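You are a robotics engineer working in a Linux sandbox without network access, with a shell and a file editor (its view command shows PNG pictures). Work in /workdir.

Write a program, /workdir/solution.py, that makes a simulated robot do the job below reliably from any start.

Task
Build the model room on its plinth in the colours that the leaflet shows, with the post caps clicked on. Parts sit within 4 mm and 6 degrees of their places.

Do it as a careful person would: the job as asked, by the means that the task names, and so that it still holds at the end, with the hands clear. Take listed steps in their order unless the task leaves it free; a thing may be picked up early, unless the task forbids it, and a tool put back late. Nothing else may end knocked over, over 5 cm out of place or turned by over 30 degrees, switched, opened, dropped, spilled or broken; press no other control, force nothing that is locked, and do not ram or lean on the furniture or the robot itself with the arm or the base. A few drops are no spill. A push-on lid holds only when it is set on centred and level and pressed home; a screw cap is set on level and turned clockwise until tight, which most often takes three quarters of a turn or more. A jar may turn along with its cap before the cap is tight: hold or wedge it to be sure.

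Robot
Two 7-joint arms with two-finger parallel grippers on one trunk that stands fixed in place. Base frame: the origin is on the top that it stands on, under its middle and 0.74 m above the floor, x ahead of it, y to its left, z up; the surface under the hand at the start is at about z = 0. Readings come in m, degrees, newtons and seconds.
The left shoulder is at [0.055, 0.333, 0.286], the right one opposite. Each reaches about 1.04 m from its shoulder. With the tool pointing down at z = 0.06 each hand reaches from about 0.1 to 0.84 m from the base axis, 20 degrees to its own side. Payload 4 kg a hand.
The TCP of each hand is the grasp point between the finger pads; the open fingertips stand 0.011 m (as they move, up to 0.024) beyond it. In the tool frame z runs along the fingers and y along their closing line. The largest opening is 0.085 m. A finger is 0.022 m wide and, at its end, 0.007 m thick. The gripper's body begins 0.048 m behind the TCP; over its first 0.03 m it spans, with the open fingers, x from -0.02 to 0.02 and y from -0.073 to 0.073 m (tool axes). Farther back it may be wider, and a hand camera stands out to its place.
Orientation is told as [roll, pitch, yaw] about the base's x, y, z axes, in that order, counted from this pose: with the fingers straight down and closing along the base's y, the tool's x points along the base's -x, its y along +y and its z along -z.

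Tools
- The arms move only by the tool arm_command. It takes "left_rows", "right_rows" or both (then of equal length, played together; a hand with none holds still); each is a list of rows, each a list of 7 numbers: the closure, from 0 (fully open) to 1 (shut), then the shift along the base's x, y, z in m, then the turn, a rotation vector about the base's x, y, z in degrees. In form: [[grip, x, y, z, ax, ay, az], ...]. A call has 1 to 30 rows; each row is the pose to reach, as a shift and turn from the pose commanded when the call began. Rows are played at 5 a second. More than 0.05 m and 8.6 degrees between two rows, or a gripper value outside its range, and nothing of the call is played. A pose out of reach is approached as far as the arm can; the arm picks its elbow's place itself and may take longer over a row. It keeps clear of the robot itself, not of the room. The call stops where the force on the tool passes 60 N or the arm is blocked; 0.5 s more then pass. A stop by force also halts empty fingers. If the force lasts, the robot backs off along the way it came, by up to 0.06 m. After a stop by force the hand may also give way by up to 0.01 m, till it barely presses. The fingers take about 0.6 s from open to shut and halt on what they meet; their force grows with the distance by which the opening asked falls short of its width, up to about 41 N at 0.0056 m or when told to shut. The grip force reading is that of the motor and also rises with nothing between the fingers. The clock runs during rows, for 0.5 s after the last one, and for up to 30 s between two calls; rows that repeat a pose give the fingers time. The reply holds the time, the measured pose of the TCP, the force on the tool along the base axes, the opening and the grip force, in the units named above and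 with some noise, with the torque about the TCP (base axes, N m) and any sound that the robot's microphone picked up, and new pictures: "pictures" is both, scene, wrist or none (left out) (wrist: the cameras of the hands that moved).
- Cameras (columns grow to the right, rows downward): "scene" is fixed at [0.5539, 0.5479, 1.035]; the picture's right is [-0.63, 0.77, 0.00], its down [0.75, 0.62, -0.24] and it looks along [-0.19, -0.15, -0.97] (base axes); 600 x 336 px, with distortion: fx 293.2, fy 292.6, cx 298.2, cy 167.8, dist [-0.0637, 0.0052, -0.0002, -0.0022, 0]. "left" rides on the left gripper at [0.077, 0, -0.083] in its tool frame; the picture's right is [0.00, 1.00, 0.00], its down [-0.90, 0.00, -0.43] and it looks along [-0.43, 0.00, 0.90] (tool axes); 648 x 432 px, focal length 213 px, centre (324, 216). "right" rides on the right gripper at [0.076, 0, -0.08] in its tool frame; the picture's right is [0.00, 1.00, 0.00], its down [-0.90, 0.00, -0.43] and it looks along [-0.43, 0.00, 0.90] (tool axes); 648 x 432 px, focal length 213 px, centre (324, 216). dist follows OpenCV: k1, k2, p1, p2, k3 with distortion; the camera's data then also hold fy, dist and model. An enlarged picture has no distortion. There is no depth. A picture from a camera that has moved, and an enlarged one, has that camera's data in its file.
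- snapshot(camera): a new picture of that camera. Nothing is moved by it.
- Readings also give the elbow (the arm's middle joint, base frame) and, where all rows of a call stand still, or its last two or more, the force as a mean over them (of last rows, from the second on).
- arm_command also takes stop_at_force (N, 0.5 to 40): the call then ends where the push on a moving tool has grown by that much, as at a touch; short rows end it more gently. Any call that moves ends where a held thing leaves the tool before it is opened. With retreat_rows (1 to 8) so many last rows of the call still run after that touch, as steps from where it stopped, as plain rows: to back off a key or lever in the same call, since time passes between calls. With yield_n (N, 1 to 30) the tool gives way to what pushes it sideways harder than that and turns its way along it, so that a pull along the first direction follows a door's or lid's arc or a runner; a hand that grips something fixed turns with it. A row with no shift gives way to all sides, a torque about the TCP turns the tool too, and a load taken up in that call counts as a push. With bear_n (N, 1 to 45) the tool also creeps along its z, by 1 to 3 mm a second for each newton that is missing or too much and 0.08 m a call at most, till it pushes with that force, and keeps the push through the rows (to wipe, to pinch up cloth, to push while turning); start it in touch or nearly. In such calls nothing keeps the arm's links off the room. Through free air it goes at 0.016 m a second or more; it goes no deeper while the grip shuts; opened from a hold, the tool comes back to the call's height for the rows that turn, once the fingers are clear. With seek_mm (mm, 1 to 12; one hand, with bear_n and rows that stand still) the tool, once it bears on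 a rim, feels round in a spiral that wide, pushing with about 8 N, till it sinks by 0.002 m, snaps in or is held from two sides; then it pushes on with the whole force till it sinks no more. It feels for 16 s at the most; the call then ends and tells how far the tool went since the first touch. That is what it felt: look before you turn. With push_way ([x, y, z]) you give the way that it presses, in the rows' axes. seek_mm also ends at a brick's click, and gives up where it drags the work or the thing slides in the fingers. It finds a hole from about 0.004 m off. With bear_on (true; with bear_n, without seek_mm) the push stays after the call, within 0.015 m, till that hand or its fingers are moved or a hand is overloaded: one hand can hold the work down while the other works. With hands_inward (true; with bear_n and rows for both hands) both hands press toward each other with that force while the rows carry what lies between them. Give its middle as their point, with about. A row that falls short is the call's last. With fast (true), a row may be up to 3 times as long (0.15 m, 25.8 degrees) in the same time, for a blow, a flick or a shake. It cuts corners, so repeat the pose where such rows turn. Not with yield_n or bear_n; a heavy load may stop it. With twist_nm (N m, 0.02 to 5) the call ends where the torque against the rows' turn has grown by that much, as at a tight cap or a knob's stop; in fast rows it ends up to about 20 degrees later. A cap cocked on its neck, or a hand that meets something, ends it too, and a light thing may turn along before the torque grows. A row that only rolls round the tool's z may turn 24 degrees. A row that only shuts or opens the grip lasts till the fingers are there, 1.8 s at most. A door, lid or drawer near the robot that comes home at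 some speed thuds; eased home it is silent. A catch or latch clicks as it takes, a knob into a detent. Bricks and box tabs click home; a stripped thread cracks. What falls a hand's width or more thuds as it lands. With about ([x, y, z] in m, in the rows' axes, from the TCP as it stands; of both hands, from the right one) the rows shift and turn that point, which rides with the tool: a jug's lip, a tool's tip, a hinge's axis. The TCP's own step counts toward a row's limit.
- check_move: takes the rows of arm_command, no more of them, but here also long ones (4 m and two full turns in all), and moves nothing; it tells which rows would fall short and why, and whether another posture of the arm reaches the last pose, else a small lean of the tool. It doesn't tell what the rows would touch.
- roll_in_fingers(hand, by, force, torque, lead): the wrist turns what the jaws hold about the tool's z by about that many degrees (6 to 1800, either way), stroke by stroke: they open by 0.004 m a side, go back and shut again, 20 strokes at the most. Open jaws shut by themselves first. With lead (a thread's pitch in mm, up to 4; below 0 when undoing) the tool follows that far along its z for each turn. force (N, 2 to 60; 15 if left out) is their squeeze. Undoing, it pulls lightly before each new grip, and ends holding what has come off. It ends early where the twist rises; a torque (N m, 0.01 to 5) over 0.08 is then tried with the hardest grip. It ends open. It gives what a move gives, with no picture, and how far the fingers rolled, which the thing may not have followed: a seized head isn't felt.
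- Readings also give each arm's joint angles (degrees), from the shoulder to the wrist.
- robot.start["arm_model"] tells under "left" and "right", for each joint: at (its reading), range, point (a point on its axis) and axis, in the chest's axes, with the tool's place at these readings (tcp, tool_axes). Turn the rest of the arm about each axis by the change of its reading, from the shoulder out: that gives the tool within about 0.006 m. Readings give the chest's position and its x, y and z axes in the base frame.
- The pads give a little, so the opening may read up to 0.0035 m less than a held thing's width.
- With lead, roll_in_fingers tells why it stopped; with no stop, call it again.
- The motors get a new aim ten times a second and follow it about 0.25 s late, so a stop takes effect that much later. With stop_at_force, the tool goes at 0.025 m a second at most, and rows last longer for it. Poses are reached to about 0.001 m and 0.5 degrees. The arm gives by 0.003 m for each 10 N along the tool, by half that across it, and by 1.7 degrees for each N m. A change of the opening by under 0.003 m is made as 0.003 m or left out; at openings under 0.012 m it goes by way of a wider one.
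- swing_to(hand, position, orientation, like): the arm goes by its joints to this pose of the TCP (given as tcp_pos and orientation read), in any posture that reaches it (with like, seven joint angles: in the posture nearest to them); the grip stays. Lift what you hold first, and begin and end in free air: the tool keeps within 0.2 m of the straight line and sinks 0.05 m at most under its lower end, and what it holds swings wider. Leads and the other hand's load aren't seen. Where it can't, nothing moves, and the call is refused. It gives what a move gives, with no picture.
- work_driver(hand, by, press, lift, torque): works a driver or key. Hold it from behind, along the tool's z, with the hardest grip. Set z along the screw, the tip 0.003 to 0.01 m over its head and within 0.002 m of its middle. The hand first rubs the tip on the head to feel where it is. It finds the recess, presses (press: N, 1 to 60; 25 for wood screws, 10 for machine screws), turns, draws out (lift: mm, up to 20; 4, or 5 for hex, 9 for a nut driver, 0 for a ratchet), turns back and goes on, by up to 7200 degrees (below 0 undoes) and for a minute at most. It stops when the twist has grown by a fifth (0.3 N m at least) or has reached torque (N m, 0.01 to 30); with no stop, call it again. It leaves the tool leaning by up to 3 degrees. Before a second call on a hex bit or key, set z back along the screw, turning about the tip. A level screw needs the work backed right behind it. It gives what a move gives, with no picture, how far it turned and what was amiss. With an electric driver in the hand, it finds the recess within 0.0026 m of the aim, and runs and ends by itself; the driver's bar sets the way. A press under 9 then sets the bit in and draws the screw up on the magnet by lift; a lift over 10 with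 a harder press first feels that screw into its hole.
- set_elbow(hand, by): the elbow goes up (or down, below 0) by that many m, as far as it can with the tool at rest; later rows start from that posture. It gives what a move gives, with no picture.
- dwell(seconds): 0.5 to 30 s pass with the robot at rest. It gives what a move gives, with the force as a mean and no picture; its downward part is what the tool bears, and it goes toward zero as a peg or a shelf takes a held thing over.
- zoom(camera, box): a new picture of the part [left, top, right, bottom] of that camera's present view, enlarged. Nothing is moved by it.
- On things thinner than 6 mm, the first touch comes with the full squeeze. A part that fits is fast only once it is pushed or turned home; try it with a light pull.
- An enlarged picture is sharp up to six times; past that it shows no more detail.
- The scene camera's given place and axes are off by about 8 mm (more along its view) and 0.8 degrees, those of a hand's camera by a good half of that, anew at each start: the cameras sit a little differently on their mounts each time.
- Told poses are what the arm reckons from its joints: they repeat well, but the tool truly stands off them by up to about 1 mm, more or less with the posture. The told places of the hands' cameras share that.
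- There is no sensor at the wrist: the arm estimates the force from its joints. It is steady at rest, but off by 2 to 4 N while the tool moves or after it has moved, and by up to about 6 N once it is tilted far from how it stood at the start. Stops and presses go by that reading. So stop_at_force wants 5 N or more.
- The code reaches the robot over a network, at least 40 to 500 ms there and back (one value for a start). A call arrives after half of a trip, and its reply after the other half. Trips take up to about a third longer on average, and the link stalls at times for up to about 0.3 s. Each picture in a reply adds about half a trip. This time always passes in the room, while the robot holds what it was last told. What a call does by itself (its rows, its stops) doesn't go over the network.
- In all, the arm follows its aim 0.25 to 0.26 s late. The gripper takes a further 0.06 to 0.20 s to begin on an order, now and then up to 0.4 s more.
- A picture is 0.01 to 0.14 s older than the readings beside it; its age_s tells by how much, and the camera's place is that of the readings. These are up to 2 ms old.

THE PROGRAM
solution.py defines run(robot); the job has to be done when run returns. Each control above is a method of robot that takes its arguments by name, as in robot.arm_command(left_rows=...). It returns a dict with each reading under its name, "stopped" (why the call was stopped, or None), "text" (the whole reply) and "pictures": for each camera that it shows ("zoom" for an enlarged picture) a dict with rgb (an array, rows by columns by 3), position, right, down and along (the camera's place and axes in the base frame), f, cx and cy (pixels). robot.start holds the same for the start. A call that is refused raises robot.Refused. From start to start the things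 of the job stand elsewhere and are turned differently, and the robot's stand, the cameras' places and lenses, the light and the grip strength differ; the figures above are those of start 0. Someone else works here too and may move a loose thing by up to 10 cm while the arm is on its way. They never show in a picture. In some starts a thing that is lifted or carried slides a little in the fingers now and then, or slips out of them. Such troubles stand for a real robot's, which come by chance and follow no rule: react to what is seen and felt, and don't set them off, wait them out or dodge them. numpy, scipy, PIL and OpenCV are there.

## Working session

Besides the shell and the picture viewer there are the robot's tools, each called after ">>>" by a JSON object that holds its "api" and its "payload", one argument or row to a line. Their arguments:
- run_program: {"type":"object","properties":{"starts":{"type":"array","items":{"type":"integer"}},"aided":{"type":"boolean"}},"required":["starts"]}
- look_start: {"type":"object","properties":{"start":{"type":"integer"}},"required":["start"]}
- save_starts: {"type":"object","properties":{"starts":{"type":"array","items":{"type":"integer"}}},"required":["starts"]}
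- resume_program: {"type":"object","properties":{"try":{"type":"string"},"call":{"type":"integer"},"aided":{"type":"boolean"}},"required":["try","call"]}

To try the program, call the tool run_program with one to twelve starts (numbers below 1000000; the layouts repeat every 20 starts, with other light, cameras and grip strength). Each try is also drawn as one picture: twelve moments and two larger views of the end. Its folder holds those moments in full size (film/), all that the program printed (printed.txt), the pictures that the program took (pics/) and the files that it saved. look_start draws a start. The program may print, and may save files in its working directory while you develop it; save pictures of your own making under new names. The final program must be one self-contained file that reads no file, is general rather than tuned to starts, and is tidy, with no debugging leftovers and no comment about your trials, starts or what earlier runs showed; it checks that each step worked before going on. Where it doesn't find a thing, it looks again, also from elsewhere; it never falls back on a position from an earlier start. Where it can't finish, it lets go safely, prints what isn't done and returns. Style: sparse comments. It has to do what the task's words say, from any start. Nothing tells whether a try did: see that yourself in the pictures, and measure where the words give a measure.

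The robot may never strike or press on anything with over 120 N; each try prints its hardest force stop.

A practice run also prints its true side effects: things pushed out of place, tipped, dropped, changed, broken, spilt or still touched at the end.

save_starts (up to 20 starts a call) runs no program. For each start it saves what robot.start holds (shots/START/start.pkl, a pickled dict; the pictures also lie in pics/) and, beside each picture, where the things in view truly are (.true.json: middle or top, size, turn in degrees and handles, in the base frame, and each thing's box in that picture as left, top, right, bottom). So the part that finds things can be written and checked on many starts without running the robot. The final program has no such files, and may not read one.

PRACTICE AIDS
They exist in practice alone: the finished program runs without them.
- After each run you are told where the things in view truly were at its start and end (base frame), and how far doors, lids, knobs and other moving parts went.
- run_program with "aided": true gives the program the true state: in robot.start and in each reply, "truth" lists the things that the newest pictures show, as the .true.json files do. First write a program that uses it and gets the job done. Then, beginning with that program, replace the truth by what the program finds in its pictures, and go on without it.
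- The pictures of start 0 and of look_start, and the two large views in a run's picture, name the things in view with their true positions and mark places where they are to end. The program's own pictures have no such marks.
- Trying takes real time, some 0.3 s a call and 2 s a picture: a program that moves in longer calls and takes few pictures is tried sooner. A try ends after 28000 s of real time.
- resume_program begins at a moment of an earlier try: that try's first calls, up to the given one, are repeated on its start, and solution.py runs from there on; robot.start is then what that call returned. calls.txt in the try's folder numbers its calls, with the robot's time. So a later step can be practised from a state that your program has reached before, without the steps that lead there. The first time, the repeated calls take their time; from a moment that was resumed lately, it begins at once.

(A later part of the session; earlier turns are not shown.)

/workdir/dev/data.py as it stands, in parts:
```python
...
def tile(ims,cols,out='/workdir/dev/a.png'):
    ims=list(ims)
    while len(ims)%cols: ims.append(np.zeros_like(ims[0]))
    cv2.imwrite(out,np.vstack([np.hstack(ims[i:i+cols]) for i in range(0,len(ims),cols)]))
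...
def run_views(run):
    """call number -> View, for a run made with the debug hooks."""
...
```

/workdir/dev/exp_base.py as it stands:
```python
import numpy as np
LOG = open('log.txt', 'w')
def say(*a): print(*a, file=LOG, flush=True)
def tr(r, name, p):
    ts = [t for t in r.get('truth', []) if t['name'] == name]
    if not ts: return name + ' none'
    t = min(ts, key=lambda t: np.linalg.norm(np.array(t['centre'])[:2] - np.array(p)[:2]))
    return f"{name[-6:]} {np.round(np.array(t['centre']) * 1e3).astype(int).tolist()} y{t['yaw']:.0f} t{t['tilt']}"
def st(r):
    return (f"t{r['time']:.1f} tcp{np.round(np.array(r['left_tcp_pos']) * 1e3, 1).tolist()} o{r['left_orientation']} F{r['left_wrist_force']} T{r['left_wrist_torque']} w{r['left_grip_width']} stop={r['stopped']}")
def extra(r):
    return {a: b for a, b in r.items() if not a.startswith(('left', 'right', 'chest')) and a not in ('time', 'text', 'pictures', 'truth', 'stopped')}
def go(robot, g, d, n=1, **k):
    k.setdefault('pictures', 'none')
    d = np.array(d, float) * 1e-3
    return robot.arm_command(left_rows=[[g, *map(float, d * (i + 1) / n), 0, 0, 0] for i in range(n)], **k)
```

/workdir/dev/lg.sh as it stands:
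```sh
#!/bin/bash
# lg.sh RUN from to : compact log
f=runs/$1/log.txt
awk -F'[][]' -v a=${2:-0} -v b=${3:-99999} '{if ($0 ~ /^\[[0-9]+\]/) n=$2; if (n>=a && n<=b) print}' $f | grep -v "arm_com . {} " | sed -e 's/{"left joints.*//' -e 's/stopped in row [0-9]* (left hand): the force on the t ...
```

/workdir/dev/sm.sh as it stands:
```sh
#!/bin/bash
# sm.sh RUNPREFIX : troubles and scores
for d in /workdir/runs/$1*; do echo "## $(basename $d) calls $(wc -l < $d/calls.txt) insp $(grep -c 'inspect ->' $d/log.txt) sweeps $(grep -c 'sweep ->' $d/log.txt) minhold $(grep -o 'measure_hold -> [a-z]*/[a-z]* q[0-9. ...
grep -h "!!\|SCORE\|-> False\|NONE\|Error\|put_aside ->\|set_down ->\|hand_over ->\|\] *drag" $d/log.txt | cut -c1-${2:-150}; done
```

>>> {"api": "run_program", "payload": {
  "starts": [81,101,60,62,63,64,65,66,67,68,70,76],
  "aided": true
}}

```text
start 81: the program ran to its end; ended at 1044 s after 509 calls; force stops 0; side effects: none; picture: runs/033_start81/film.png
truly, at the start (base frame, m): model plinth middle [0.246, 0.408, 0.011], turned -180.0 degrees; grooved post middle [0.17, 0.214, 0.085], turned -90.0 degrees; grooved post middle [0.17, 0.16, 0.085], turned -90.0 degrees; grooved post middle [0.17, 0.106, 0.085], turned -90.0 degrees; green dado panel middle [0.031, 0.638, 0.029], turned -86.0 degrees; blue dado panel middle [-0.013, 0.635, 0.029], turned -86.0 degrees; dado rail middle [0.055, 0.16, 0.015], turned -90.0 degrees; dado rail middle [0.01, 0.16, 0.015], turned -90.0 degrees; yellow window wall middle [0.162, 0.647, 0.042], turned -86.0 degrees; pink clock wall middle [0.074, 0.641, 0.042], turned -86.0 degrees; post cap middle [0.096, 0.072, 0.013], turned 15.0 degrees; folded teal t-shirt middle [0.33, 0.025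, 0.031], turned -89.0 degrees; folded teal t-shirt middle [0.34, 0.029, 0.01], turned -91.0 degrees; roller sleeve middle [0.325, -0.175, 0.051], turned -90.0 degrees; teal t-shirt middle [0.383, 0.6, 0.032], its own corners (two of the hem, then the upper outer ends) [[0.304, 0.595, 0.001], [0.376, 0.604, 0.001], [0.432, 0.501, 0.001], [0.328, 0.676, 0.001]], the middle of its top edge [0.467, 0.577, 0.005], 20% lying open; leaflet middle [0.647, 0.355, 0.133], turned -92.0 degrees
truly, at the end (base frame, m): model plinth middle [0.35, 0.378, 0.011], turned 178.0 degrees; grooved post middle [0.425, 0.447, 0.08], turned -92.0 degrees; grooved post middle [0.276, 0.308, 0.08], turned -2.0 degrees; grooved post middle [0.42, 0.304, 0.08], turned -92.0 degrees; green dado panel middle [0.348, 0.306, 0.043], turned 178.0 degrees; blue dado panel middle [0.422, 0.375, 0.043], turned -92.0 degrees; dado rail middle [0.422, 0.375, 0.071], turned 88.0 degrees; dado rail middle [0.348, 0.306, 0.071], turned -2.0 degrees; yellow window wall middle [0.349, 0.306, 0.112], turned 178.0 degrees; pink clock wall middle [0.422, 0.375, 0.112], turned 88.0 degrees; post cap middle [0.42, 0.304, 0.157], turned 43.0 degrees; post cap middle [0.425, 0.447, 0.157], turned -177.0 degrees; post cap middle [0.276, 0.308, 0.157], turned -29.0 degrees; roller frame middle [0.362, -0.39, 0.093], turned 0.0 degrees; roller sleeve middle [0.325, -0.175, 0.051], turned -90.0 degrees; flanged roller hub middle [0.305, -0.29, 0.009], turned -90.0 degrees
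The model room is built.

start 101: the program ran to its end; ended at 809 s after 356 calls; force stops 0; side effects: none; picture: runs/033_start101/film.png
truly, at the start (base frame, m): model plinth middle [0.246, 0.408, 0.011], turned -180.0 degrees; grooved post middle [0.17, 0.214, 0.085], turned -90.0 degrees; grooved post middle [0.17, 0.16, 0.085], turned -90.0 degrees; grooved post middle [0.17, 0.106, 0.085], turned -90.0 degrees; green dado panel middle [0.031, 0.638, 0.029], turned -86.0 degrees; blue dado panel middle [-0.013, 0.635, 0.029], turned -86.0 degrees; dado rail middle [0.055, 0.16, 0.015], turned -90.0 degrees; dado rail middle [0.01, 0.16, 0.015], turned -90.0 degrees; yellow window wall middle [0.162, 0.647, 0.042], turned -86.0 degrees; pink clock wall middle [0.074, 0.641, 0.042], turned -86.0 degrees; post cap middle [0.096, 0.072, 0.013], turned 15.0 degrees; teal t-shirt middle [0.383, 0.6, 0.032], its own corners (two of the hem, then the upper outer ends) [[0.304, 0.595, 0.001], [0.376, 0.604, 0.001], [0.432, 0.501, 0.001], [0.328, 0.676, 0.001]], the middle of its top edge [0.467, 0.577, 0.005], 20% lying open; folded teal t-shirt middle [0.33, 0.025, 0.031], turned -89.0 degrees; folded teal t-shirt middle [0.34, 0.029, 0.01], turned -91.0 degrees; roller sleeve middle [0.325, -0.175, 0.051], turned -90.0 degrees; leaflet middle [0.647, 0.355, 0.133], turned -92.0 degrees
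truly, at the end (base frame, m): model plinth middle [0.355, 0.379, 0.011], turned 178.0 degrees; grooved post middle [0.28, 0.31, 0.08], turned -2.0 degrees; grooved post middle [0.424, 0.304, 0.08], turned 87.0 degrees; grooved post middle [0.43, 0.448, 0.08], turned -93.0 degrees; green dado panel middle [0.352, 0.307, 0.043], turned 178.0 degrees; blue dado panel middle [0.427, 0.376, 0.043], turned -92.0 degrees; dado rail middle [0.055, 0.16, 0.015], turned -90.0 degrees; dado rail middle [0.01, 0.16, 0.015], turned -90.0 degrees; yellow window wall middle [0.162, 0.647, 0.042], turned -86.0 degrees; pink clock wall middle [0.074, 0.641, 0.042], turned -86.0 degrees; post cap middle [0.11, 0.216, 0.017], turned -90.0 degrees; post cap middle [0.126, 0.15, 0.017], turned -70.0 degrees; post cap middle [0.096, 0.072, 0.013], turned 15.0 degrees; roller frame middle [0.362, -0.39, 0.093], turned 0.0 degrees; roller sleeve middle [0.325, -0.175, 0.051], turned -90.0 degrees; flanged roller hub middle [0.305, -0.29, 0.009], turned -90.0 degrees
left dado rail: the hand has no room to take the rail
left dado rail: the hand has no room to take the rail
left dado rail: the hand has no room to take the rail
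left dado rail: the rail is not where it was
left dado rail: the hand has no room to take the rail
left dado rail: the hand has no room to take the rail
left dado rail: the rail is not where it was
left dado rail: the hand has no room to take the rail
left dado rail: the hand has no room to take the rail
left dado rail: the hand has no room to take the rail
left dado rail: the left hand did not get where it was sent
left dado rail: the left hand did not get where it was sent
last check: the left hand did not get where it was sent
Not done: left dado rail, right dado rail, pink clock wall, yellow window wall, post cap 1, post cap 2, post cap 3

start 60: the program ran to its end; ended at 875 s after 475 calls; force stops 0; side effects: none; picture: runs/033_start60/film.png
truly, at the start (base frame, m): model plinth middle [0.314, 0.338, 0.011], turned -12.0 degrees; grooved post middle [0.33, 0.536, 0.085], turned 90.0 degrees; grooved post middle [0.33, 0.59, 0.085], turned 90.0 degrees; grooved post middle [0.33, 0.644, 0.085], turned 90.0 degrees; green dado panel middle [0.442, 0.068, 0.029], turned 75.0 degrees; blue dado panel middle [0.484, 0.057, 0.029], turned 75.0 degrees; dado rail middle [0.445, 0.59, 0.015], turned 90.0 degrees; dado rail middle [0.49, 0.59, 0.015], turned 90.0 degrees; yellow window wall middle [0.314, 0.101, 0.042], turned 75.0 degrees; pink clock wall middle [0.399, 0.079, 0.042], turned 75.0 degrees; post cap middle [0.375, 0.536, 0.017], turned -103.0 degrees; post cap middle [0.29, 0.503, 0.009], turned -59.0 degrees; post cap middle [0.39, 0.646, 0.017], turned 90.0 degrees; post rack middle [0.405, 0.59, 0.014], turned 90.0 degrees; grey window wall middle [0.357, 0.09, 0.042], turned 75.0 degrees; wall panel rack middle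 [0.399, 0.079, 0.01], turned 75.0 degrees
truly, at the end (base frame, m): model plinth middle [0.374, 0.343, 0.011], turned -12.0 degrees; grooved post middle [0.289, 0.287, 0.08], turned 77.0 degrees; grooved post middle [0.46, 0.398, 0.08], turned -12.0 degrees; grooved post middle [0.319, 0.428, 0.08], turned 78.0 degrees; green dado panel middle [0.39, 0.413, 0.043], turned 168.0 degrees; blue dado panel middle [0.304, 0.358, 0.043], turned 78.0 degrees; dado rail middle [0.389, 0.413, 0.071], turned -12.0 degrees; dado rail middle [0.304, 0.358, 0.071], turned 78.0 degrees; yellow window wall middle [0.389, 0.413, 0.112], turned 168.0 degrees; pink clock wall middle [0.304, 0.358, 0.112], turned 78.0 degrees; post cap middle [0.289, 0.287, 0.157], turned -27.0 degrees; post cap middle [0.46, 0.398, 0.157], turned -134.0 degrees; post cap middle [0.319, 0.428, 0.157], turned -27.0 degrees; dose collar middle [0.28, -0.255, 0.007], turned 90.0 degrees; plunger knob middle [0.277, -0.18, 0.013], turned 90.0 degrees; stirring paddle middle [0.135, -0.245, 0.061], turned 90.0 degrees
post cap 1: the cap is not where it was
The model room is built.

start 62: the program ran to its end; ended at 907 s after 477 calls; force stops 0; side effects: none; picture: runs/033_start62/film.png
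truly, at the start (base frame, m): model plinth middle [0.367, 0.347, 0.011], turned 12.0 degrees; grooved post middle [0.28, 0.536, 0.085], turned 90.0 degrees; grooved post middle [0.28, 0.59, 0.085], turned 90.0 degrees; grooved post middle [0.28, 0.644, 0.085], turned 90.0 degrees; green dado panel middle [0.414, 0.063, 0.029], turned 84.0 degrees; blue dado panel middle [0.457, 0.058, 0.029], turned 84.0 degrees; dado rail middle [0.395, 0.59, 0.015], turned 90.0 degrees; dado rail middle [0.485, 0.57, 0.006], turned 81.0 degrees; yellow window wall middle [0.282, 0.077, 0.042], turned 84.0 degrees; pink clock wall middle [0.37, 0.068, 0.042], turned 84.0 degrees; post cap middle [0.357, 0.519, 0.017], turned -91.0 degrees; post cap middle [0.34, 0.59, 0.017], turned 90.0 degrees; post cap middle [0.458, 0.684, 0.009], turned 87.0 degrees; grey window wall middle [0.326, 0.072, 0.042], turned 84.0 degrees; wall panel rack middle [0.37, 0.068, 0.01], turned 84.0 degrees; post rack middle [0.355, 0.59, 0.014], turned 90.0 degrees
truly, at the end (base frame, m): model plinth middle [0.383, 0.339, 0.011], turned 12.0 degrees; grooved post middle [0.439, 0.424, 0.08], turned 102.0 degrees; grooved post middle [0.327, 0.254, 0.08], turned 102.0 degrees; grooved post middle [0.298, 0.395, 0.08], turned 101.0 degrees; green dado panel middle [0.368, 0.41, 0.043], turned -168.0 degrees; blue dado panel middle [0.312, 0.325, 0.043], turned -78.0 degrees; dado rail middle [0.369, 0.41, 0.071], turned 12.0 degrees; dado rail middle [0.312, 0.325, 0.071], turned -78.0 degrees; yellow window wall middle [0.368, 0.409, 0.112], turned -168.0 degrees; pink clock wall middle [0.312, 0.325, 0.112], turned 102.0 degrees; post cap middle [0.298, 0.395, 0.157], turned 146.0 degrees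; post cap middle [0.439, 0.424, 0.157], turned 119.0 degrees; post cap middle [0.327, 0.254, 0.157], turned 98.0 degrees; dose collar middle [0.23, -0.255, 0.007], turned 90.0 degrees; plunger knob middle [0.227, -0.18, 0.013], turned 90.0 degrees; grey window wall middle [0.326, 0.072, 0.042], turned 84.0 degrees
The model room is built.

start 63: the program ran to its end; ended at 857 s after 465 calls; force stops 0; side effects: none; picture: runs/033_start63/film.png
truly, at the start (base frame, m): model plinth middle [0.355, 0.353, 0.011], turned 29.0 degrees; grooved post middle [0.28, 0.536, 0.085], turned 90.0 degrees; grooved post middle [0.28, 0.59, 0.085], turned 90.0 degrees; grooved post middle [0.28, 0.644, 0.085], turned 90.0 degrees; green dado panel middle [0.4, 0.077, 0.029], turned 105.0 degrees; blue dado panel middle [0.442, 0.088, 0.029], turned 105.0 degrees; dado rail middle [0.395, 0.59, 0.015], turned 90.0 degrees; dado rail middle [0.44, 0.59, 0.015], turned 90.0 degrees; yellow window wall middle [0.273, 0.042, 0.042], turned 105.0 degrees; pink clock wall middle [0.358, 0.065, 0.042], turned 105.0 degrees; post cap middle [0.34, 0.534, 0.017], turned 90.0 degrees; post cap middle [0.354, 0.58, 0.017], turned 71.0 degrees; post cap middle [0.357, 0.629, 0.017], turned -132.0 degrees; grey window wall middle [0.315, 0.054, 0.042], turned 105.0 degrees; wall panel rack middle [0.358, 0.065, 0.01], turned 105.0 degrees; post rack middle [0.355, 0.59, 0.014], turned 90.0 degrees
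truly, at the end (base frame, m): model plinth middle [0.373, 0.355, 0.011], turned 30.0 degrees; grooved post middle [0.275, 0.382, 0.08], turned 30.0 degrees; grooved post middle [0.4, 0.454, 0.08], turned -61.0 degrees; grooved post middle [0.346, 0.257, 0.08], turned -150.0 degrees; green dado panel middle [0.337, 0.418, 0.043], turned -150.0 degrees; blue dado panel middle [0.31, 0.32, 0.043], turned 120.0 degrees; dado rail middle [0.337, 0.418, 0.071], turned 30.0 degrees; dado rail middle [0.31, 0.32, 0.071], turned -61.0 degrees; yellow window wall middle [0.337, 0.417, 0.112], turned -150.0 degrees; pink clock wall middle [0.31, 0.32, 0.112], turned 120.0 degrees; post cap middle [0.4, 0.454, 0.157], turned 28.0 degrees; post cap middle [0.346, 0.257, 0.157], turned -140.0 degrees; post cap middle [0.275, 0.382, 0.157], turned -57.0 degrees; dose collar middle [0.23, -0.255, 0.007], turned 90.0 degrees; plunger knob middle [0.227, -0.18, 0.013], turned 90.0 degrees; barrel cap middle [0.16, -0.22, 0.009], turned 90.0 degrees
The model room is built.

start 64: the program ran to its end; ended at 1017 s after 469 calls; force stops 0; side effects: none; picture: runs/033_start64/film.png
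truly, at the start (base frame, m): model plinth middle [0.366, 0.36, 0.011], turned -138.0 degrees; grooved post middle [0.28, 0.536, 0.085], turned 90.0 degrees; grooved post middle [0.28, 0.59, 0.085], turned 90.0 degrees; grooved post middle [0.28, 0.644, 0.085], turned 90.0 degrees; green dado panel middle [0.403, 0.077, 0.029], turned 85.0 degrees; blue dado panel middle [0.447, 0.073, 0.029], turned 85.0 degrees; dado rail middle [0.395, 0.59, 0.015], turned 90.0 degrees; dado rail middle [0.44, 0.59, 0.015], turned 90.0 degrees; yellow window wall middle [0.272, 0.088, 0.042], turned 85.0 degrees; pink clock wall middle [0.359, 0.08, 0.042], turned 85.0 degrees; post cap middle [0.34, 0.534, 0.017], turned 90.0 degrees; post cap middle [0.34, 0.59, 0.017], turned 90.0 degrees; post cap middle [0.34, 0.646, 0.017], turned 90.0 degrees; grey window wall middle [0.316, 0.084, 0.042], turned 85.0 degrees; folded teal t-shirt middle [0.12, 0.725, 0.031], turned 91.0 degrees; wall panel rack middle [0.359, 0.08, 0.01], turned 85.0 degrees
truly, at the end (base frame, m): model plinth middle [0.366, 0.36, 0.011], turned -138.0 degrees; grooved post middle [0.361, 0.258, 0.08], turned -49.0 degrees; grooved post middle [0.372, 0.462, 0.08], turned 42.0 degrees; grooved post middle [0.468, 0.354, 0.08], turned -48.0 degrees; green dado panel middle [0.415, 0.307, 0.043], turned -138.0 degrees; blue dado panel middle [0.42, 0.408, 0.043], turned 132.0 degrees; dado rail middle [0.415, 0.306, 0.071], turned 42.0 degrees; dado rail middle [0.42, 0.408, 0.071], turned -48.0 degrees; yellow window wall middle [0.414, 0.306, 0.112], turned -138.0 degrees; pink clock wall middle [0.42, 0.408, 0.112], turned 132.0 degrees; post cap middle [0.468, 0.354, 0.157], turned -34.0 degrees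; post cap middle [0.361, 0.258, 0.157], turned -18.0 degrees; post cap middle [0.372, 0.462, 0.157], turned 27.0 degrees; dose collar middle [0.23, -0.255, 0.007], turned 90.0 degrees; plunger knob middle [0.227, -0.18, 0.013], turned 90.0 degrees; grey window wall middle [0.318, 0.084, 0.042], turned 85.0 degrees
left dado rail: the part slipped out of the fingers
The model room is built.

start 65: the program ran to its end; ended at 958 s after 466 calls; force stops 0; side effects: none; picture: runs/033_start65/film.png
truly, at the start (base frame, m): model plinth middle [0.307, 0.333, 0.011], turned -178.0 degrees; grooved post middle [0.283, 0.544, 0.085], turned 85.0 degrees; grooved post middle [0.288, 0.598, 0.085], turned 85.0 degrees; grooved post middle [0.292, 0.652, 0.085], turned 85.0 degrees; green dado panel middle [0.365, 0.119, 0.029], turned 122.0 degrees; blue dado panel middle [0.403, 0.142, 0.029], turned 122.0 degrees; dado rail middle [0.402, 0.589, 0.015], turned 85.0 degrees; dado rail middle [0.447, 0.585, 0.015], turned 85.0 degrees; yellow window wall middle [0.253, 0.05, 0.042], turned 122.0 degrees; pink clock wall middle [0.328, 0.096, 0.042], turned 122.0 degrees; post cap middle [0.343, 0.537, 0.017], turned 85.0 degrees; post cap middle [0.348, 0.593, 0.017], turned 85.0 degrees; post cap middle [0.352, 0.649, 0.017], turned 85.0 degrees; grey window wall middle [0.29, 0.073, 0.042], turned 122.0 degrees; wall panel rack middle [0.328, 0.096, 0.01], turned 122.0 degrees; post rack middle [0.363, 0.592, 0.014], turned 85.0 degrees
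truly, at the end (base frame, m): model plinth middle [0.336, 0.311, 0.011], turned -178.0 degrees; grooved post middle [0.411, 0.241, 0.08], turned 92.0 degrees; grooved post middle [0.406, 0.385, 0.08], turned 2.0 degrees; grooved post middle [0.267, 0.236, 0.08], turned 2.0 degrees; green dado panel middle [0.339, 0.239, 0.043], turned -178.0 degrees; blue dado panel middle [0.408, 0.313, 0.043], turned -88.0 degrees; dado rail middle [0.339, 0.239, 0.071], turned 2.0 degrees; dado rail middle [0.409, 0.313, 0.071], turned -88.0 degrees; yellow window wall middle [0.339, 0.239, 0.112], turned -178.0 degrees; pink clock wall middle [0.408, 0.314, 0.112], turned 92.0 degrees; post cap middle [0.267, 0.236, 0.157], turned 132.0 degrees; post cap middle [0.406, 0.385, 0.157], turned 13.0 degrees; post cap middle [0.411, 0.241, 0.157], turned -33.0 degrees; dose collar middle [0.23, -0.255, 0.007], turned 90.0 degrees; plunger knob middle [0.227, -0.18, 0.013], turned 90.0 degrees; grey window wall middle [0.29, 0.073, 0.042], turned 122.0 degrees
The model room is built.

start 66: the program ran to its end; ended at 1015 s after 475 calls; force stops 0; side effects: none; picture: runs/033_start66/film.png
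truly, at the start (base frame, m): model plinth middle [0.322, 0.36, 0.011], turned 155.0 degrees; grooved post middle [0.293, 0.552, 0.085], turned 83.0 degrees; grooved post middle [0.3, 0.605, 0.085], turned 83.0 degrees; grooved post middle [0.307, 0.659, 0.085], turned 83.0 degrees; green dado panel middle [0.401, 0.108, 0.029], turned 109.0 degrees; blue dado panel middle [0.442, 0.122, 0.029], turned 109.0 degrees; dado rail middle [0.42, 0.635, 0.015], turned 83.0 degrees; dado rail middle [0.459, 0.585, 0.015], turned 83.0 degrees; yellow window wall middle [0.276, 0.065, 0.042], turned 109.0 degrees; pink clock wall middle [0.359, 0.094, 0.042], turned 109.0 degrees; post cap middle [0.378, 0.602, 0.017], turned 83.0 degrees; post cap middle [0.404, 0.536, 0.017], turned -43.0 degrees; post cap middle [0.367, 0.653, 0.017], turned 83.0 degrees; folded teal t-shirt middle [0.12, 0.725, 0.031], turned 91.0 degrees; grey window wall middle [0.317, 0.08, 0.042], turned 109.0 degrees; roller sleeve middle [0.125, 0.925, 0.051], turned 90.0 degrees
truly, at the end (base frame, m): model plinth middle [0.378, 0.34, 0.011], turned 154.0 degrees; grooved post middle [0.411, 0.244, 0.08], turned -116.0 degrees; grooved post middle [0.474, 0.373, 0.08], turned 64.0 degrees; grooved post middle [0.281, 0.307, 0.08], turned -26.0 degrees; green dado panel middle [0.346, 0.276, 0.043], turned 154.0 degrees; blue dado panel middle [0.443, 0.309, 0.043], turned 64.0 degrees; dado rail middle [0.442, 0.308, 0.071], turned 64.0 degrees; dado rail middle [0.346, 0.276, 0.071], turned -26.0 degrees; yellow window wall middle [0.347, 0.276, 0.112], turned 154.0 degrees; pink clock wall middle [0.443, 0.309, 0.112], turned 64.0 degrees; post cap middle [0.474, 0.373, 0.157], turned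 12.0 degrees; post cap middle [0.411, 0.244, 0.157], turned -114.0 degrees; post cap middle [0.281, 0.307, 0.157], turned 86.0 degrees; dose collar middle [0.23, -0.255, 0.007], turned 90.0 degrees; plunger knob middle [0.227, -0.18, 0.013], turned 90.0 degrees; grey window wall middle [0.318, 0.08, 0.042], turned 109.0 degrees
The model room is built.

start 67: the program ran to its end; ended at 883 s after 451 calls; force stops 0; side effects: none; picture: runs/033_start67/film.png
truly, at the start (base frame, m): model plinth middle [0.365, 0.382, 0.011], turned 86.0 degrees; grooved post middle [0.28, 0.536, 0.085], turned 90.0 degrees; grooved post middle [0.28, 0.59, 0.085], turned 90.0 degrees; grooved post middle [0.28, 0.644, 0.085], turned 90.0 degrees; green dado panel middle [0.413, 0.134, 0.029], turned 84.0 degrees; blue dado panel middle [0.457, 0.129, 0.029], turned 84.0 degrees; dado rail middle [0.395, 0.59, 0.015], turned 90.0 degrees; dado rail middle [0.44, 0.59, 0.015], turned 90.0 degrees; yellow window wall middle [0.282, 0.147, 0.042], turned 84.0 degrees; pink clock wall middle [0.37, 0.138, 0.042], turned 84.0 degrees; post cap middle [0.34, 0.534, 0.017], turned 90.0 degrees; post cap middle [0.331, 0.605, 0.017], turned -86.0 degrees; post cap middle [0.348, 0.659, 0.017], turned 4.0 degrees; grey window wall middle [0.326, 0.143, 0.042], turned 84.0 degrees; wall panel rack middle [0.37, 0.138, 0.01], turned 84.0 degrees; folded teal t-shirt middle [0.12, 0.725, 0.031], turned 91.0 degrees
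truly, at the end (base frame, m): model plinth middle [0.365, 0.382, 0.011], turned 86.0 degrees; grooved post middle [0.433, 0.305, 0.08], turned 87.0 degrees; grooved post middle [0.298, 0.458, 0.08], turned 86.0 degrees; grooved post middle [0.289, 0.314, 0.08], turned -4.0 degrees; green dado panel middle [0.294, 0.387, 0.043], turned -94.0 degrees; blue dado panel middle [0.361, 0.309, 0.043], turned 176.0 degrees; dado rail middle [0.294, 0.386, 0.071], turned 86.0 degrees; dado rail middle [0.361, 0.309, 0.071], turned -4.0 degrees; yellow window wall middle [0.294, 0.386, 0.112], turned -94.0 degrees; pink clock wall middle [0.361, 0.309, 0.112], turned 176.0 degrees; post cap middle [0.289, 0.314, 0.157], turned -18.0 degrees; post cap middle [0.298, 0.458, 0.157], turned 164.0 degrees; post cap middle [0.433, 0.305, 0.157], turned 13.0 degrees; grey window wall middle [0.327, 0.143, 0.042], turned 84.0 degrees; dose collar middle [0.23, -0.255, 0.007], turned 90.0 degrees; plunger knob middle [0.227, -0.18, 0.013], turned 90.0 degrees
The model room is built.

start 68: the program ran to its end; ended at 977 s after 464 calls; force stops 0; side effects: none; picture: runs/033_start68/film.png
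truly, at the start (base frame, m): model plinth middle [0.345, 0.358, 0.011], turned -119.0 degrees; grooved post middle [0.28, 0.536, 0.085], turned 90.0 degrees; grooved post middle [0.28, 0.59, 0.085], turned 90.0 degrees; grooved post middle [0.28, 0.644, 0.085], turned 90.0 degrees; green dado panel middle [0.377, 0.083, 0.029], turned 99.0 degrees; blue dado panel middle [0.42, 0.09, 0.029], turned 99.0 degrees; dado rail middle [0.395, 0.59, 0.015], turned 90.0 degrees; dado rail middle [0.44, 0.59, 0.015], turned 90.0 degrees; yellow window wall middle [0.246, 0.061, 0.042], turned 99.0 degrees; pink clock wall middle [0.333, 0.075, 0.042], turned 99.0 degrees; post cap middle [0.354, 0.55, 0.017], turned -11.0 degrees; post cap middle [0.34, 0.59, 0.017], turned 90.0 degrees; post cap middle [0.335, 0.684, 0.009], turned -44.0 degrees; folded teal t-shirt middle [0.12, 0.725, 0.031], turned 91.0 degrees; roller sleeve middle [0.125, 0.925, 0.051], turned 90.0 degrees; folded teal t-shirt middle [0.11, 0.721, 0.01], turned 89.0 degrees
truly, at the end (base frame, m): model plinth middle [0.345, 0.358, 0.011], turned -119.0 degrees; grooved post middle [0.443, 0.386, 0.08], turned 61.0 degrees; grooved post middle [0.373, 0.26, 0.08], turned 61.0 degrees; grooved post middle [0.317, 0.456, 0.08], turned 151.0 degrees; green dado panel middle [0.407, 0.323, 0.043], turned 61.0 degrees; blue dado panel middle [0.381, 0.421, 0.043], turned 151.0 degrees; dado rail middle [0.407, 0.323, 0.071], turned 61.0 degrees; dado rail middle [0.381, 0.421, 0.071], turned -29.0 degrees; yellow window wall middle [0.407, 0.323, 0.112], turned -119.0 degrees; pink clock wall middle [0.38, 0.421, 0.112], turned 151.0 degrees; post cap middle [0.317, 0.456, 0.157], turned -54.0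 degrees; post cap middle [0.443, 0.386, 0.157], turned -164.0 degrees; post cap middle [0.373, 0.26, 0.157], turned 106.0 degrees; dose collar middle [0.23, -0.255, 0.007], turned 90.0 degrees; plunger knob middle [0.227, -0.18, 0.013], turned 90.0 degrees; barrel cap middle [0.16, -0.22, 0.009], turned 90.0 degrees
The model room is built.

start 70: the program ran to its end; ended at 857 s after 465 calls; force stops 0; side effects: none; picture: runs/033_start70/film.png
truly, at the start (base frame, m): model plinth middle [0.394, -0.337, 0.011], turned -18.0 degrees; grooved post middle [0.38, -0.164, 0.085], turned 90.0 degrees; grooved post middle [0.38, -0.11, 0.085], turned 90.0 degrees; grooved post middle [0.38, -0.056, 0.085], turned 90.0 degrees; green dado panel middle [0.514, -0.578, 0.029], turned 101.0 degrees; blue dado panel middle [0.557, -0.57, 0.029], turned 101.0 degrees; dado rail middle [0.495, -0.11, 0.015], turned 90.0 degrees; dado rail middle [0.54, -0.11, 0.015], turned 90.0 degrees; yellow window wall middle [0.385, -0.602, 0.042], turned 101.0 degrees; pink clock wall middle [0.471, -0.586, 0.042], turned 101.0 degrees; post cap middle [0.422, -0.169, 0.017], turned 162.0 degrees; post cap middle [0.455, -0.113, 0.017], turned -31.0 degrees; post cap middle [0.425, -0.054, 0.017], turned -50.0 degrees; post rack middle [0.455, -0.11, 0.014], turned 90.0 degrees; folded teal t-shirt middle [0.22, 0.025, 0.031], turned 91.0 degrees; folded teal t-shirt middle [0.21, 0.021, 0.01], turned 89.0 degrees
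truly, at the end (base frame, m): model plinth middle [0.394, -0.337, 0.011], turned -18.0 degrees; grooved post middle [0.303, -0.383, 0.08], turned 72.0 degrees; grooved post middle [0.485, -0.292, 0.08], turned 72.0 degrees; grooved post middle [0.348, -0.246, 0.08], turned -108.0 degrees; green dado panel middle [0.417, -0.269, 0.043], turned 162.0 degrees; blue dado panel middle [0.326, -0.314, 0.043], turned 72.0 degrees; dado rail middle [0.326, -0.314, 0.071], turned 72.0 degrees; dado rail middle [0.417, -0.269, 0.071], turned -18.0 degrees; yellow window wall middle [0.416, -0.269, 0.112], turned 162.0 degrees; pink clock wall middle [0.326, -0.314, 0.112], turned -108.0 degrees; post cap middle [0.348, -0.246, 0.157], turned 53.0 degrees; post cap middle [0.485, -0.292, 0.157], turned -64.0 degrees; post cap middle [0.303, -0.383, 0.157], turned -159.0 degrees; roller cage middle [0.315, 0.27, 0.024], turned 90.0 degrees; roller sleeve middle [0.225, 0.225, 0.051], turned 90.0 degrees; roller frame middle [0.188, 0.44, 0.093], turned 180.0 degrees
The model room is built.

start 76: the program ran to its end; ended at 1148 s after 576 calls; force stops 1, the hardest at 94 N; side effects: none; picture: runs/033_start76/film.png
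truly, at the start (base frame, m): model plinth middle [0.29, 0.358, 0.011], turned -177.0 degrees; grooved post middle [0.28, 0.536, 0.085], turned 90.0 degrees; grooved post middle [0.28, 0.59, 0.085], turned 90.0 degrees; grooved post middle [0.28, 0.644, 0.085], turned 90.0 degrees; green dado panel middle [0.396, 0.062, 0.029], turned 86.0 degrees; blue dado panel middle [0.44, 0.059, 0.029], turned 86.0 degrees; dado rail middle [0.395, 0.59, 0.015], turned 90.0 degrees; dado rail middle [0.48, 0.616, 0.006], turned 97.0 degrees; yellow window wall middle [0.265, 0.07, 0.042], turned 86.0 degrees; pink clock wall middle [0.353, 0.065, 0.042], turned 86.0 degrees; post cap middle [0.366, 0.479, 0.01], turned 9.0 degrees; post cap middle [0.338, 0.556, 0.017], turned 94.0 degrees; post cap middle [0.47, 0.506, 0.013], turned 4.0 degrees; folded teal t-shirt middle [0.12, 0.725, 0.031], turned 91.0 degrees; roller sleeve middle [0.125, 0.925, 0.051], turned 90.0 degrees; folded teal t-shirt middle [0.11, 0.721, 0.01], turned 89.0 degrees
truly, at the end (base frame, m): model plinth middle [0.343, 0.339, 0.011], turned -178.0 degrees; grooved post middle [0.417, 0.27, 0.08], turned 1.0 degrees; grooved post middle [0.413, 0.413, 0.08], turned -178.0 degrees; grooved post middle [0.273, 0.265, 0.08], turned 2.0 degrees; green dado panel middle [0.345, 0.268, 0.043], turned -178.0 degrees; blue dado panel middle [0.415, 0.342, 0.043], turned -88.0 degrees; dado rail middle [0.416, 0.342, 0.071], turned 92.0 degrees; dado rail middle [0.346, 0.268, 0.071], turned 2.0 degrees; yellow window wall middle [0.345, 0.267, 0.112], turned -178.0 degrees; pink clock wall middle [0.416, 0.342, 0.112], turned 92.0 degrees; post cap middle [0.417, 0.27, 0.157], turned 78.0 degrees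; post cap middle [0.273, 0.265, 0.157], turned 109.0 degrees; post cap middle [0.413, 0.413, 0.157], turned -56.0 degrees; dose collar middle [0.23, -0.255, 0.007], turned 90.0 degrees; plunger knob middle [0.227, -0.18, 0.013], turned 90.0 degrees; grey window wall middle [0.309, 0.068, 0.042], turned 86.0 degrees
pink clock wall: the wall has shifted too far in the fingers
pink clock wall: the part slipped out of the fingers
post cap 3: the cap is not where it was
The model room is built.
```

```bash
cd /workdir; dev/sm.sh 033 140 | grep -v "no room to take\|drag\|hand_over\|set_down" | cut -c1-150; grep -n "passed its limit" runs/033_start76/log.txt | cut -c1-150
```

```text
## 033_start101 calls 356 insp 21 sweeps 1 minhold dado1.11 post0.72 
[266]   !! pick Trouble('the rail is not where it was')
[295]   !! pick Trouble('the rail is not where it was')
[334]   !! pick Trouble('the left hand did not get where it was sent')
[344]   !! pick Trouble('the left hand did not get where it was sent')
[345]  !! check Trouble('the left hand did not get where it was sent')
[354] check -> SCORE t=806 0.7/0 0.7/0 0.7/0 0.5/0 0.5/0 434.0/0 336.5/0 446.6/0 395.9/0 355.2/0 239.4/0 419.0/0
## 033_start60 calls 475 insp 13 sweeps 1 minhold cap/1.05 rail1.06 dado1.10 wall1.13 post0.74 
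[356]   !! pick Trouble('the cap is not where it was')
[473] check -> SCORE t=872 0.6/0 0.8/0 0.7/0 0.4/0 1.1/0 0.4/0 0.4/0 0.4/0 0.4/0 0.8/0 0.9/0 0.8/0
## 033_start62 calls 477 insp 12 sweeps 1 minhold cap/0.88 rail0.88 dado1.02 wall1.12 post0.68 
[475] check -> SCORE t=904 0.7/0 0.7/0 0.7/0 1.1/0 0.6/0 1.1/0 1.1/0 1.1/0 0.4/0 0.8/0 0.8/0 0.8/0
## 033_start63 calls 465 insp 12 sweeps 1 minhold cap/1.00 rail1.12 dado1.07 wall1.10 post0.41 
[321]  slide_in -> False tcp(338.0,419.2,208.3) seat(337.5,418.8,141.1) (0,) true(336,418,179)y-150t3
[463] check -> SCORE t=853 0.7/0 0.9/0 0.7/0 1.2/0 0.6/0 1.2/0 0.6/0 1.2/0 0.4/0 0.9/0 1.0/0 0.9/0
## 033_start64 calls 469 insp 13 sweeps 1 minhold cap/1.03 rail0.89 dado1.09 wall1.12 post0.77 
[209]  !! do Dropped('the part slipped out of the fingers')
[467] check -> SCORE t=1012 0.7/0 0.5/0 0.7/0 0.5/0 1.0/0 0.5/0 1.0/0 0.5/0 0.5/0 0.9/0 0.7/0 0.9/0
## 033_start65 calls 466 insp 12 sweeps 1 minhold cap/1.09 rail1.07 dado1.07 wall1.14 post0.72 
[464] check -> SCORE t=954 0.8/0 0.7/0 0.7/0 0.5/0 0.5/0 1.2/0 0.5/0 0.5/0 0.5/0 0.9/0 0.9/0 0.9/0
## 033_start66 calls 475 insp 12 sweeps 1 minhold cap/1.07 rail0.92 dado1.02 wall1.06 post0.66 
[257]  slide_in -> False tcp(346.5,275.6,172.4) seat(345.9,275.4,91.2) (0,) true(346,276,152)y-26t3
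[473] check -> SCORE t=1010 0.3/0 0.7/0 0.3/0 0.6/0 0.8/0 0.8/0 0.8/0 0.6/0 0.9/0 0.6/0 0.9/0 0.6/0
## 033_start67 calls 451 insp 12 sweeps 1 minhold cap/0.94 rail1.05 dado1.08 wall1.14 post0.73 
[449] check -> SCORE t=879 1.5/0 0.9/0 1.2/0 1.6/0 0.8/0 1.6/0 1.3/0 1.6/0 1.3/0 1.5/0 1.0/0 1.3/0
## 033_start68 calls 464 insp 12 sweeps 1 minhold cap/1.00 rail0.83 dado1.01 wall1.10 post0.75 
[462] check -> SCORE t=972 0.1/0 0.1/0 0.1/0 1.1/0 1.0/0 1.1/0 1.0/0 0.1/0 1.0/0 0.5/0 0.5/0 0.5/0
## 033_start70 calls 465 insp 12 sweeps 1 minhold cap/1.03 rail0.85 dado1.06 wall1.09 post0.78 
[250]  slide_in -> False tcp(416.9,-269.3,171.9) seat(416.6,-269.3,90.1) (0,) true(415,-269,152)y-18t3
[463] check -> SCORE t=854 0.4/0 1.3/0 0.4/0 0.9/0 0.9/0 0.9/0 0.9/0 0.9/0 0.5/0 0.6/0 1.4/0 0.6/0
## 033_start76 calls 576 insp 16 sweeps 1 minhold cap/1.09 rail0.96 dado1.13 wall0.82 post0.80 
[315]   !! measure_hold Askew('the wall has shifted too far in the fingers')
[320]  !! put_aside Dropped('the part slipped out of the fingers')
[527]   !! pick Trouble('the cap is not where it was')
[574] check -> SCORE t=1144 0.6/0 0.7/0 0.7/0 0.5/0 1.1/0 1.2/0 1.1/180 1.2/0 0.5/0 0.8/0 0.9/0 0.9/0
## 033_start81 calls 509 insp 16 sweeps 1 minhold cap/0.96 rail1.04 dado1.06 wall1.15 post0.57 
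[245]  slide_in -> False tcp(421.9,368.7,175.1) seat(421.6,369.2,92.6) (0,) true(422,374,152)y88t3
[291]  slide_in -> False tcp(340.7,305.9,173.2) seat(341.2,306.5,92.6) (0.008,) true(346,306,150)y-2t4
[507] check -> SCORE t=1040 0.7/0 0.7/0 0.7/0 0.5/0 0.5/0 0.5/0 0.5/0 0.5/0 1.5/0 0.9/0 0.9/0 0.9/0
106:[320]   > arm l stop=7 (-118.1,620.8,90.5) F (0.3,0.3,1.4) w 0.0 the force on the tool passed its limit at 94 N (the readings are from  
```

```bash
cd /workdir; dev/lg.sh 033_start101 195 400 160 | grep -v "do ====\|cap/gol" | head -70; ls runs/033_start101/plan*
```

```text
[199]  pick -> w0.0061
[203]  measure_hold -> dado/gre q1.12 s0.88 n71 (354.5,349.9,197.0)y177.8t0.3 true(354,351,197)y178t0 hold(0.5,0.5,34.6)(-0.1,-0.1,-0.1)
[203]  measure_pegs -> (-72.3,72.4) (72.1,72.3)
[213]  slide_in -> True tcp(351.0,307.3,85.4) seat(351.7,307.1,77.5) (0.008,) true(351,307,51)y178t0
[221]  find_in_place -> off(0.0,-0.2,0.3)t0.4 seat(352.4,306.6,42.8) true(352,307,43)y178t0
[227]  press_home -> -0.0 clicks0 true(352,307,43)y178t0
[227]  measure_pegs -> (-72.3,72.0) (72.2,72.2) (-72.0,-71.9)
[235]  inspect -> 
       rail/whi q1.17 s0.93 n338 (55.5,159.4,14.6)y90.1t0.0 true(55,160,15)y-90t0
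       rail/whi q1.14 s0.91 n253 (10.5,159.3,14.6)y-89.9t0.0 true(10,160,15)y-90t0
       rail/whi q0.80 s0.76 n324 (10.4,160.9,14.2)y-89.9t90.0 true(10,160,15)y-90t0
[235]  !! do Trouble('the hand has no room to take the rail')
[244]  inspect -> 
       rail/whi q1.16 s0.91 n371 (10.5,159.1,14.6)y-89.9t0.0 true(10,160,15)y-90t0
       rail/whi q1.16 s0.92 n359 (55.5,159.2,14.7)y90.1t0.0 true(55,160,15)y-90t0
[244]  !! do Trouble('the hand has no room to take the rail')
[254]  inspect -> 
       rail/whi q1.12 s0.95 n249 (55.4,159.4,14.8)y90.1t0.0 true(55,160,15)y-90t0
       rail/whi q1.13 s0.96 n367 (10.4,159.3,14.6)y90.1t0.0 true(10,160,15)y-90t0
[254]  !! do Trouble('the hand has no room to take the rail')
[263]  inspect -> 
       rail/whi q0.85 s0.68 n286 (553.5,212.8,2.3)y-92.1t90.0 true(55,160,15)y-90t0
[263]  pick rail/whi q0.85 s0.68 n286 (553.5,212.8,2.3)y-92.1t90.0 true(55,160,15)y-90t0 grip(-45,-24,0) pitch90 cost3.8 open30
[266]   !! pick Trouble('the rail is not where it was')
[275]  inspect -> 
       rail/whi q1.16 s0.96 n291 (55.5,159.4,14.8)y90.1t0.0 true(55,160,15)y-90t0
       rail/whi q1.15 s0.96 n367 (10.5,159.4,14.4)y90.1t0.0 true(10,160,15)y-90t0
[275]  !! do Trouble('the hand has no room to take the rail')
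[284]  inspect -> 
       rail/whi q1.15 s0.92 n368 (55.4,159.2,14.9)y90.1t0.0 true(55,160,15)y-90t0
       rail/whi q1.13 s0.90 n370 (10.5,159.2,14.9)y90.1t0.0 true(10,160,15)y-90t0
[284]  !! do Trouble('the hand has no room to take the rail')
[293]  inspect -> 
       rail/whi q0.75 s0.66 n299 (584.6,209.6,6.4)y92.1t90.0 true(55,160,15)y-90t0
[293]  pick rail/whi q0.75 s0.66 n299 (584.6,209.6,6.4)y92.1t90.0 true(55,160,15)y-90t0 grip(-41,-21,0) pitch90 cost2.7 open22
[295]   !! pick Trouble('the rail is not where it was')
[306]  inspect -> 
       rail/whi q1.09 s0.86 n217 (10.4,159.1,14.7)y90.1t0.0 true(10,160,15)y-90t0
       rail/whi q1.14 s0.92 n367 (55.4,159.2,14.8)y90.1t0.0 true(55,160,15)y-90t0
[306]  !! do Trouble('the hand has no room to take the rail')
[315]  inspect -> 
       rail/whi q1.17 s0.97 n365 (55.4,159.4,14.9)y90.1t0.0 true(55,160,15)y-90t0
       rail/whi q1.14 s0.96 n368 (10.4,159.4,14.5)y90.1t0.0 true(10,160,15)y-90t0
[315]  !! do Trouble('the hand has no room to take the rail')
[324]  inspect -> 
       rail/whi q1.15 s0.92 n368 (55.6,159.3,14.9)y90.1t0.0 true(55,160,15)y-90t0
       rail/whi q1.12 s0.90 n366 (10.6,159.3,14.7)y-89.9t0.0 true(10,160,15)y-90t0
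[324]  !! do Trouble('the hand has no room to take the rail')
[333]  inspect -> 
       rail/whi q0.74 s0.67 n266 (605.9,209.0,5.4)y-85.0t90.0 true(55,160,15)y-90t0
[333]  pick rail/whi q0.74 s0.67 n266 (605.9,209.0,5.4)y-85.0t90.0 true(55,160,15)y-90t0 grip(45,-21,0) pitch90 cost2.6 open30
[334]   !! pick Trouble('the left hand did not get where it was sent')
[343]  inspect -> 
       rail/whi q0.78 s0.64 n183 (606.3,314.2,2.9)y93.5t90.0 true(55,160,15)y-90t0
[343]  pick rail/whi q0.78 s0.64 n183 (606.3,314.2,2.9)y93.5t90.0 true(55,160,15)y-90t0 grip(-18,-23,0) pitch90 cost2.3 open30
[344]   !! pick Trouble('the left hand did not get where it was sent')
[344] check ===========
[345]  !! check Trouble('the left hand did not get where it was sent')
[348] check ===========
[354] check -> SCORE t=806 0.7/0 0.7/0 0.7/0 0.5/0 0.5/0 434.0/0 336.5/0 446.6/0 395.9/0 355.2/0 239.4/0 419.0/0
runs/033_start101/plan235.pkl
runs/033_start101/plan244.pkl
runs/033_start101/plan254.pkl
runs/033_start101/plan275.pkl
runs/033_start101/plan284.pkl
runs/033_start101/plan306.pkl
runs/033_start101/plan315.pkl
runs/033_start101/plan324.pkl
```

```bash
cd /workdir; dev/lg.sh 033_start76 305 345 175 | grep -v pegs; awk -F'[][]' '$2>=316 && $2<=323' runs/033_start76/moves.txt | cut -c1-150; grep -n "def share_seen" -A14 dev/src/p3_vision.py; cd dev; python3 - <<'E'
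from data import *
V=run_views('033_start76'); ns=[n for n in V if 308<n<335]; print(ns)
tile([cv2.resize(V[n].rgb[...,::-1],(540,360)) for n in ns[:6]],3)
E
```

```text
[307]  pick -> w0.0061
[312]  measure_hold -> wall/pin q0.82 s0.80 n139 (369.3,342.2,193.1)y-88.6t2.7 true(370,340,182)y-88t1 hold(8.3,-0.4,44.2)(-0.3,12.6,0.2)
[315]   !! measure_hold Askew('the wall has shifted too far in the fingers')
[317] put_aside left
[320]   > arm l stop=7 (-118.1,620.8,90.5) F (0.3,0.3,1.4) w 0.0 the force on the tool passed its limit at 94 N (the readings are from  
[320]  !! put_aside Dropped('the part slipped out of the fingers')
[323] do =========== pink clock wall t=675 cpu=85
[330]  inspect -> 
       wall/pin q1.16 s0.88 n504 (-93.8,642.3,2.3)y-59.8t90.0 true(-94,642,3)y-60t90
[330]  pick wall/pin q1.16 s0.88 n504 (-93.8,642.3,2.3)y-59.8t90.0 true(-94,642,3)y-60t90 grip(0,-16,0) pitch90 cost3.2 open84
[335]  pick -> w0.0678
[336]  hand_over 
[336]   untwist left [ 43.8 -33.6 157.8 125.2  29.2  26.3 -29.3]
[339]   untwist -> [ -12.9   -0.9    2.2   99.3    0.    81.8 -105.1]
[343]   measure_hold -> wall/pin q1.11 s0.91 n161 (380.6,153.9,280.8)y90.3t90.1 true(380,153,281)y90t90 hold(-0.7,-0.3,15.2)(89.6,-0.1,0.0)
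[316] arm r  (360.1,-329.9,329.7) F (-0.3,1.7,2.3) w 0.0518   J(23,-2,22,104,1,78,-7)
[317] arm l  (370.0,341.8,284.9) F (0.8,-0.3,0.7) w 0.0061   J(21,4,38,109,-15,72,-70)
[318] arm l  (-117.7,619.6,320.2) F (0.4,-1.0,2.0) w 0.0061   J(-11,-26,85,101,26,83,-30)
[319] arm l  (-116.3,619.3,169.9) F (0.6,-0.2,1.6) w 0.0061   J(3,-34,103,119,39,59,-41)
[320] arm l stop=7 (-118.1,620.8,90.5) F (0.3,0.3,1.4) w 0.0 the force on the tool passed its limit at 94 N (the readings are from   J(12,-40,117,125,
[321] arm r  (360.0,-329.9,329.7) F (0.3,1.9,1.3) w 0.0518   J(23,-2,22,104,1,78,-7)
[322] arm l  (-118.0,620.9,90.6) F (0.2,0.3,1.5) w 0.0099   J(12,-40,117,125,52,47,-51)
[323] arm l  (-117.6,620.2,206.0) F (-0.8,-0.8,0.9) w 0.0099   J(-1,-31,98,116,34,64,-37)
120:def share_seen(views, colour, points, screens):
121-    """For each point, the share of the views that see it in which it has the colour."""
122-    yes, seen = 0, 0
123-    for view in views:
124-        pixels, inside = view.project(points)
125-        clear = inside * sample((~view.cover(screens + view.hand.grown(2 * MM))).astype(np.float32), pixels)
126-        yes, seen = yes + clear * sample(view.tint(colour), pixels), seen + clear
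127-    return yes / (seen + 0.05)
128-
129-
130-def balance_on_plinth(views, plinth):
131-    points = apply(plinth, np.array([p for t in range(-55, 56, 5) for p in ((t, 78, 22), (-78, t, 22))]) * MM)
132-    seen = [sample(view.rgb, pixels[inside]) for view in views for pixels, inside in [view.project(points)]]
133-    white = np.median(np.vstack(seen), 0)
134-    views[0].camera.balance = (white.mean() / white).astype(np.float32)
[311, 312, 314, 315, 325, 327, 330, 332]
```

View /workdir/dev/a.png

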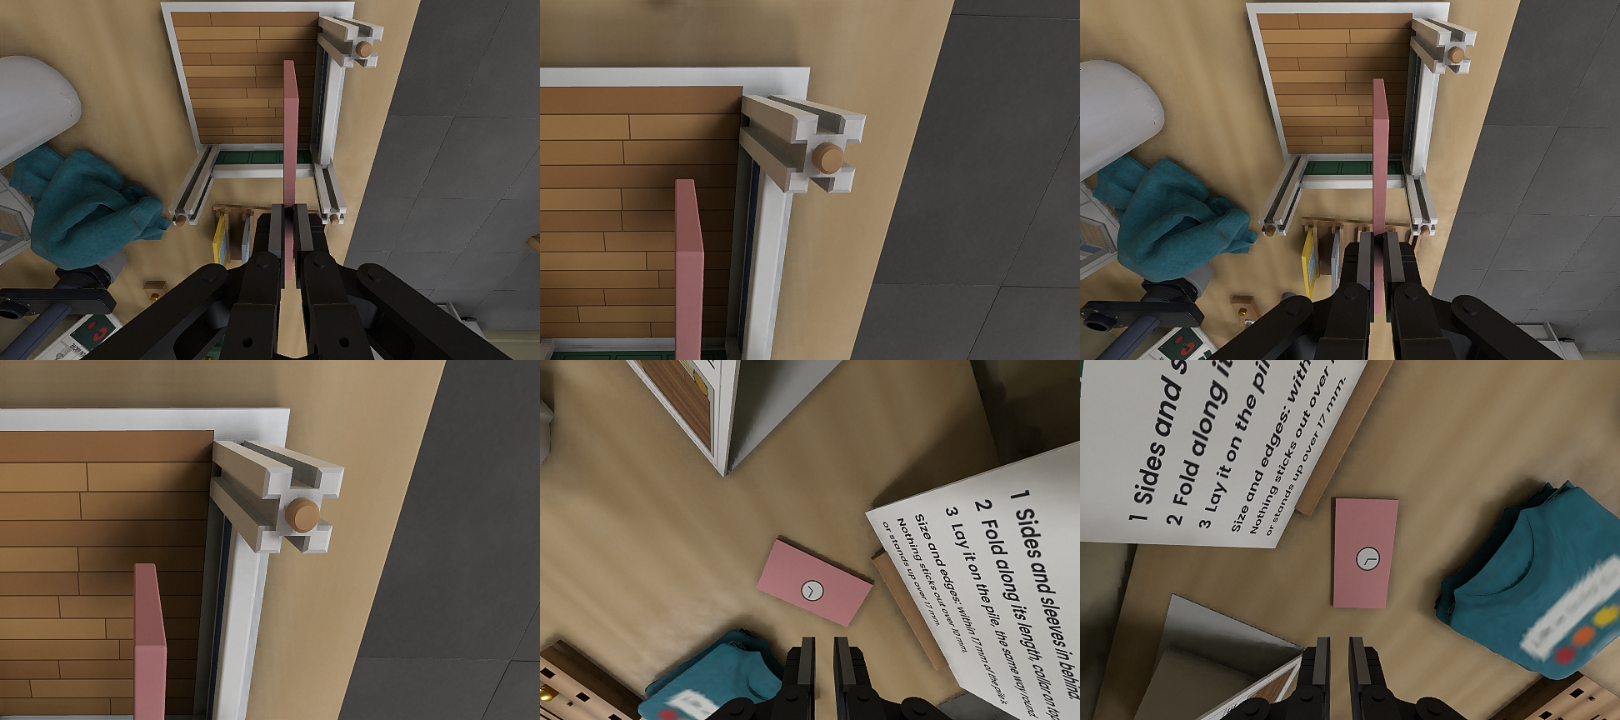

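```bash
cd /workdir; cat dev/exp_base.py > solution.py; cat >> solution.py <<'E'
def run(robot):
    import cv2
    r = go(robot, 1.0, (0, 0, 0), pictures='both')
    say(st(r), tr(r, 'pink clock wall', (0, .6)))
    for i in range(22):
        r = go(robot, 1.0, (0, 0, -4), stop_at_force=7, pictures='wrist' if i in (8, 14) else 'none')
        say(i, np.round(np.array(r['left_tcp_pos']) * 1e3, 1), r['left_wrist_force'], r['left_grip_width'], str(r['stopped'])[:260], r.get('heard'), tr(r, 'pink clock wall', (0, .6)))
        if r['left_grip_width'] < .003: break
    go(robot, 1.0, (0, 0, 0), pictures='both')
E
```

```text
(no output)
```

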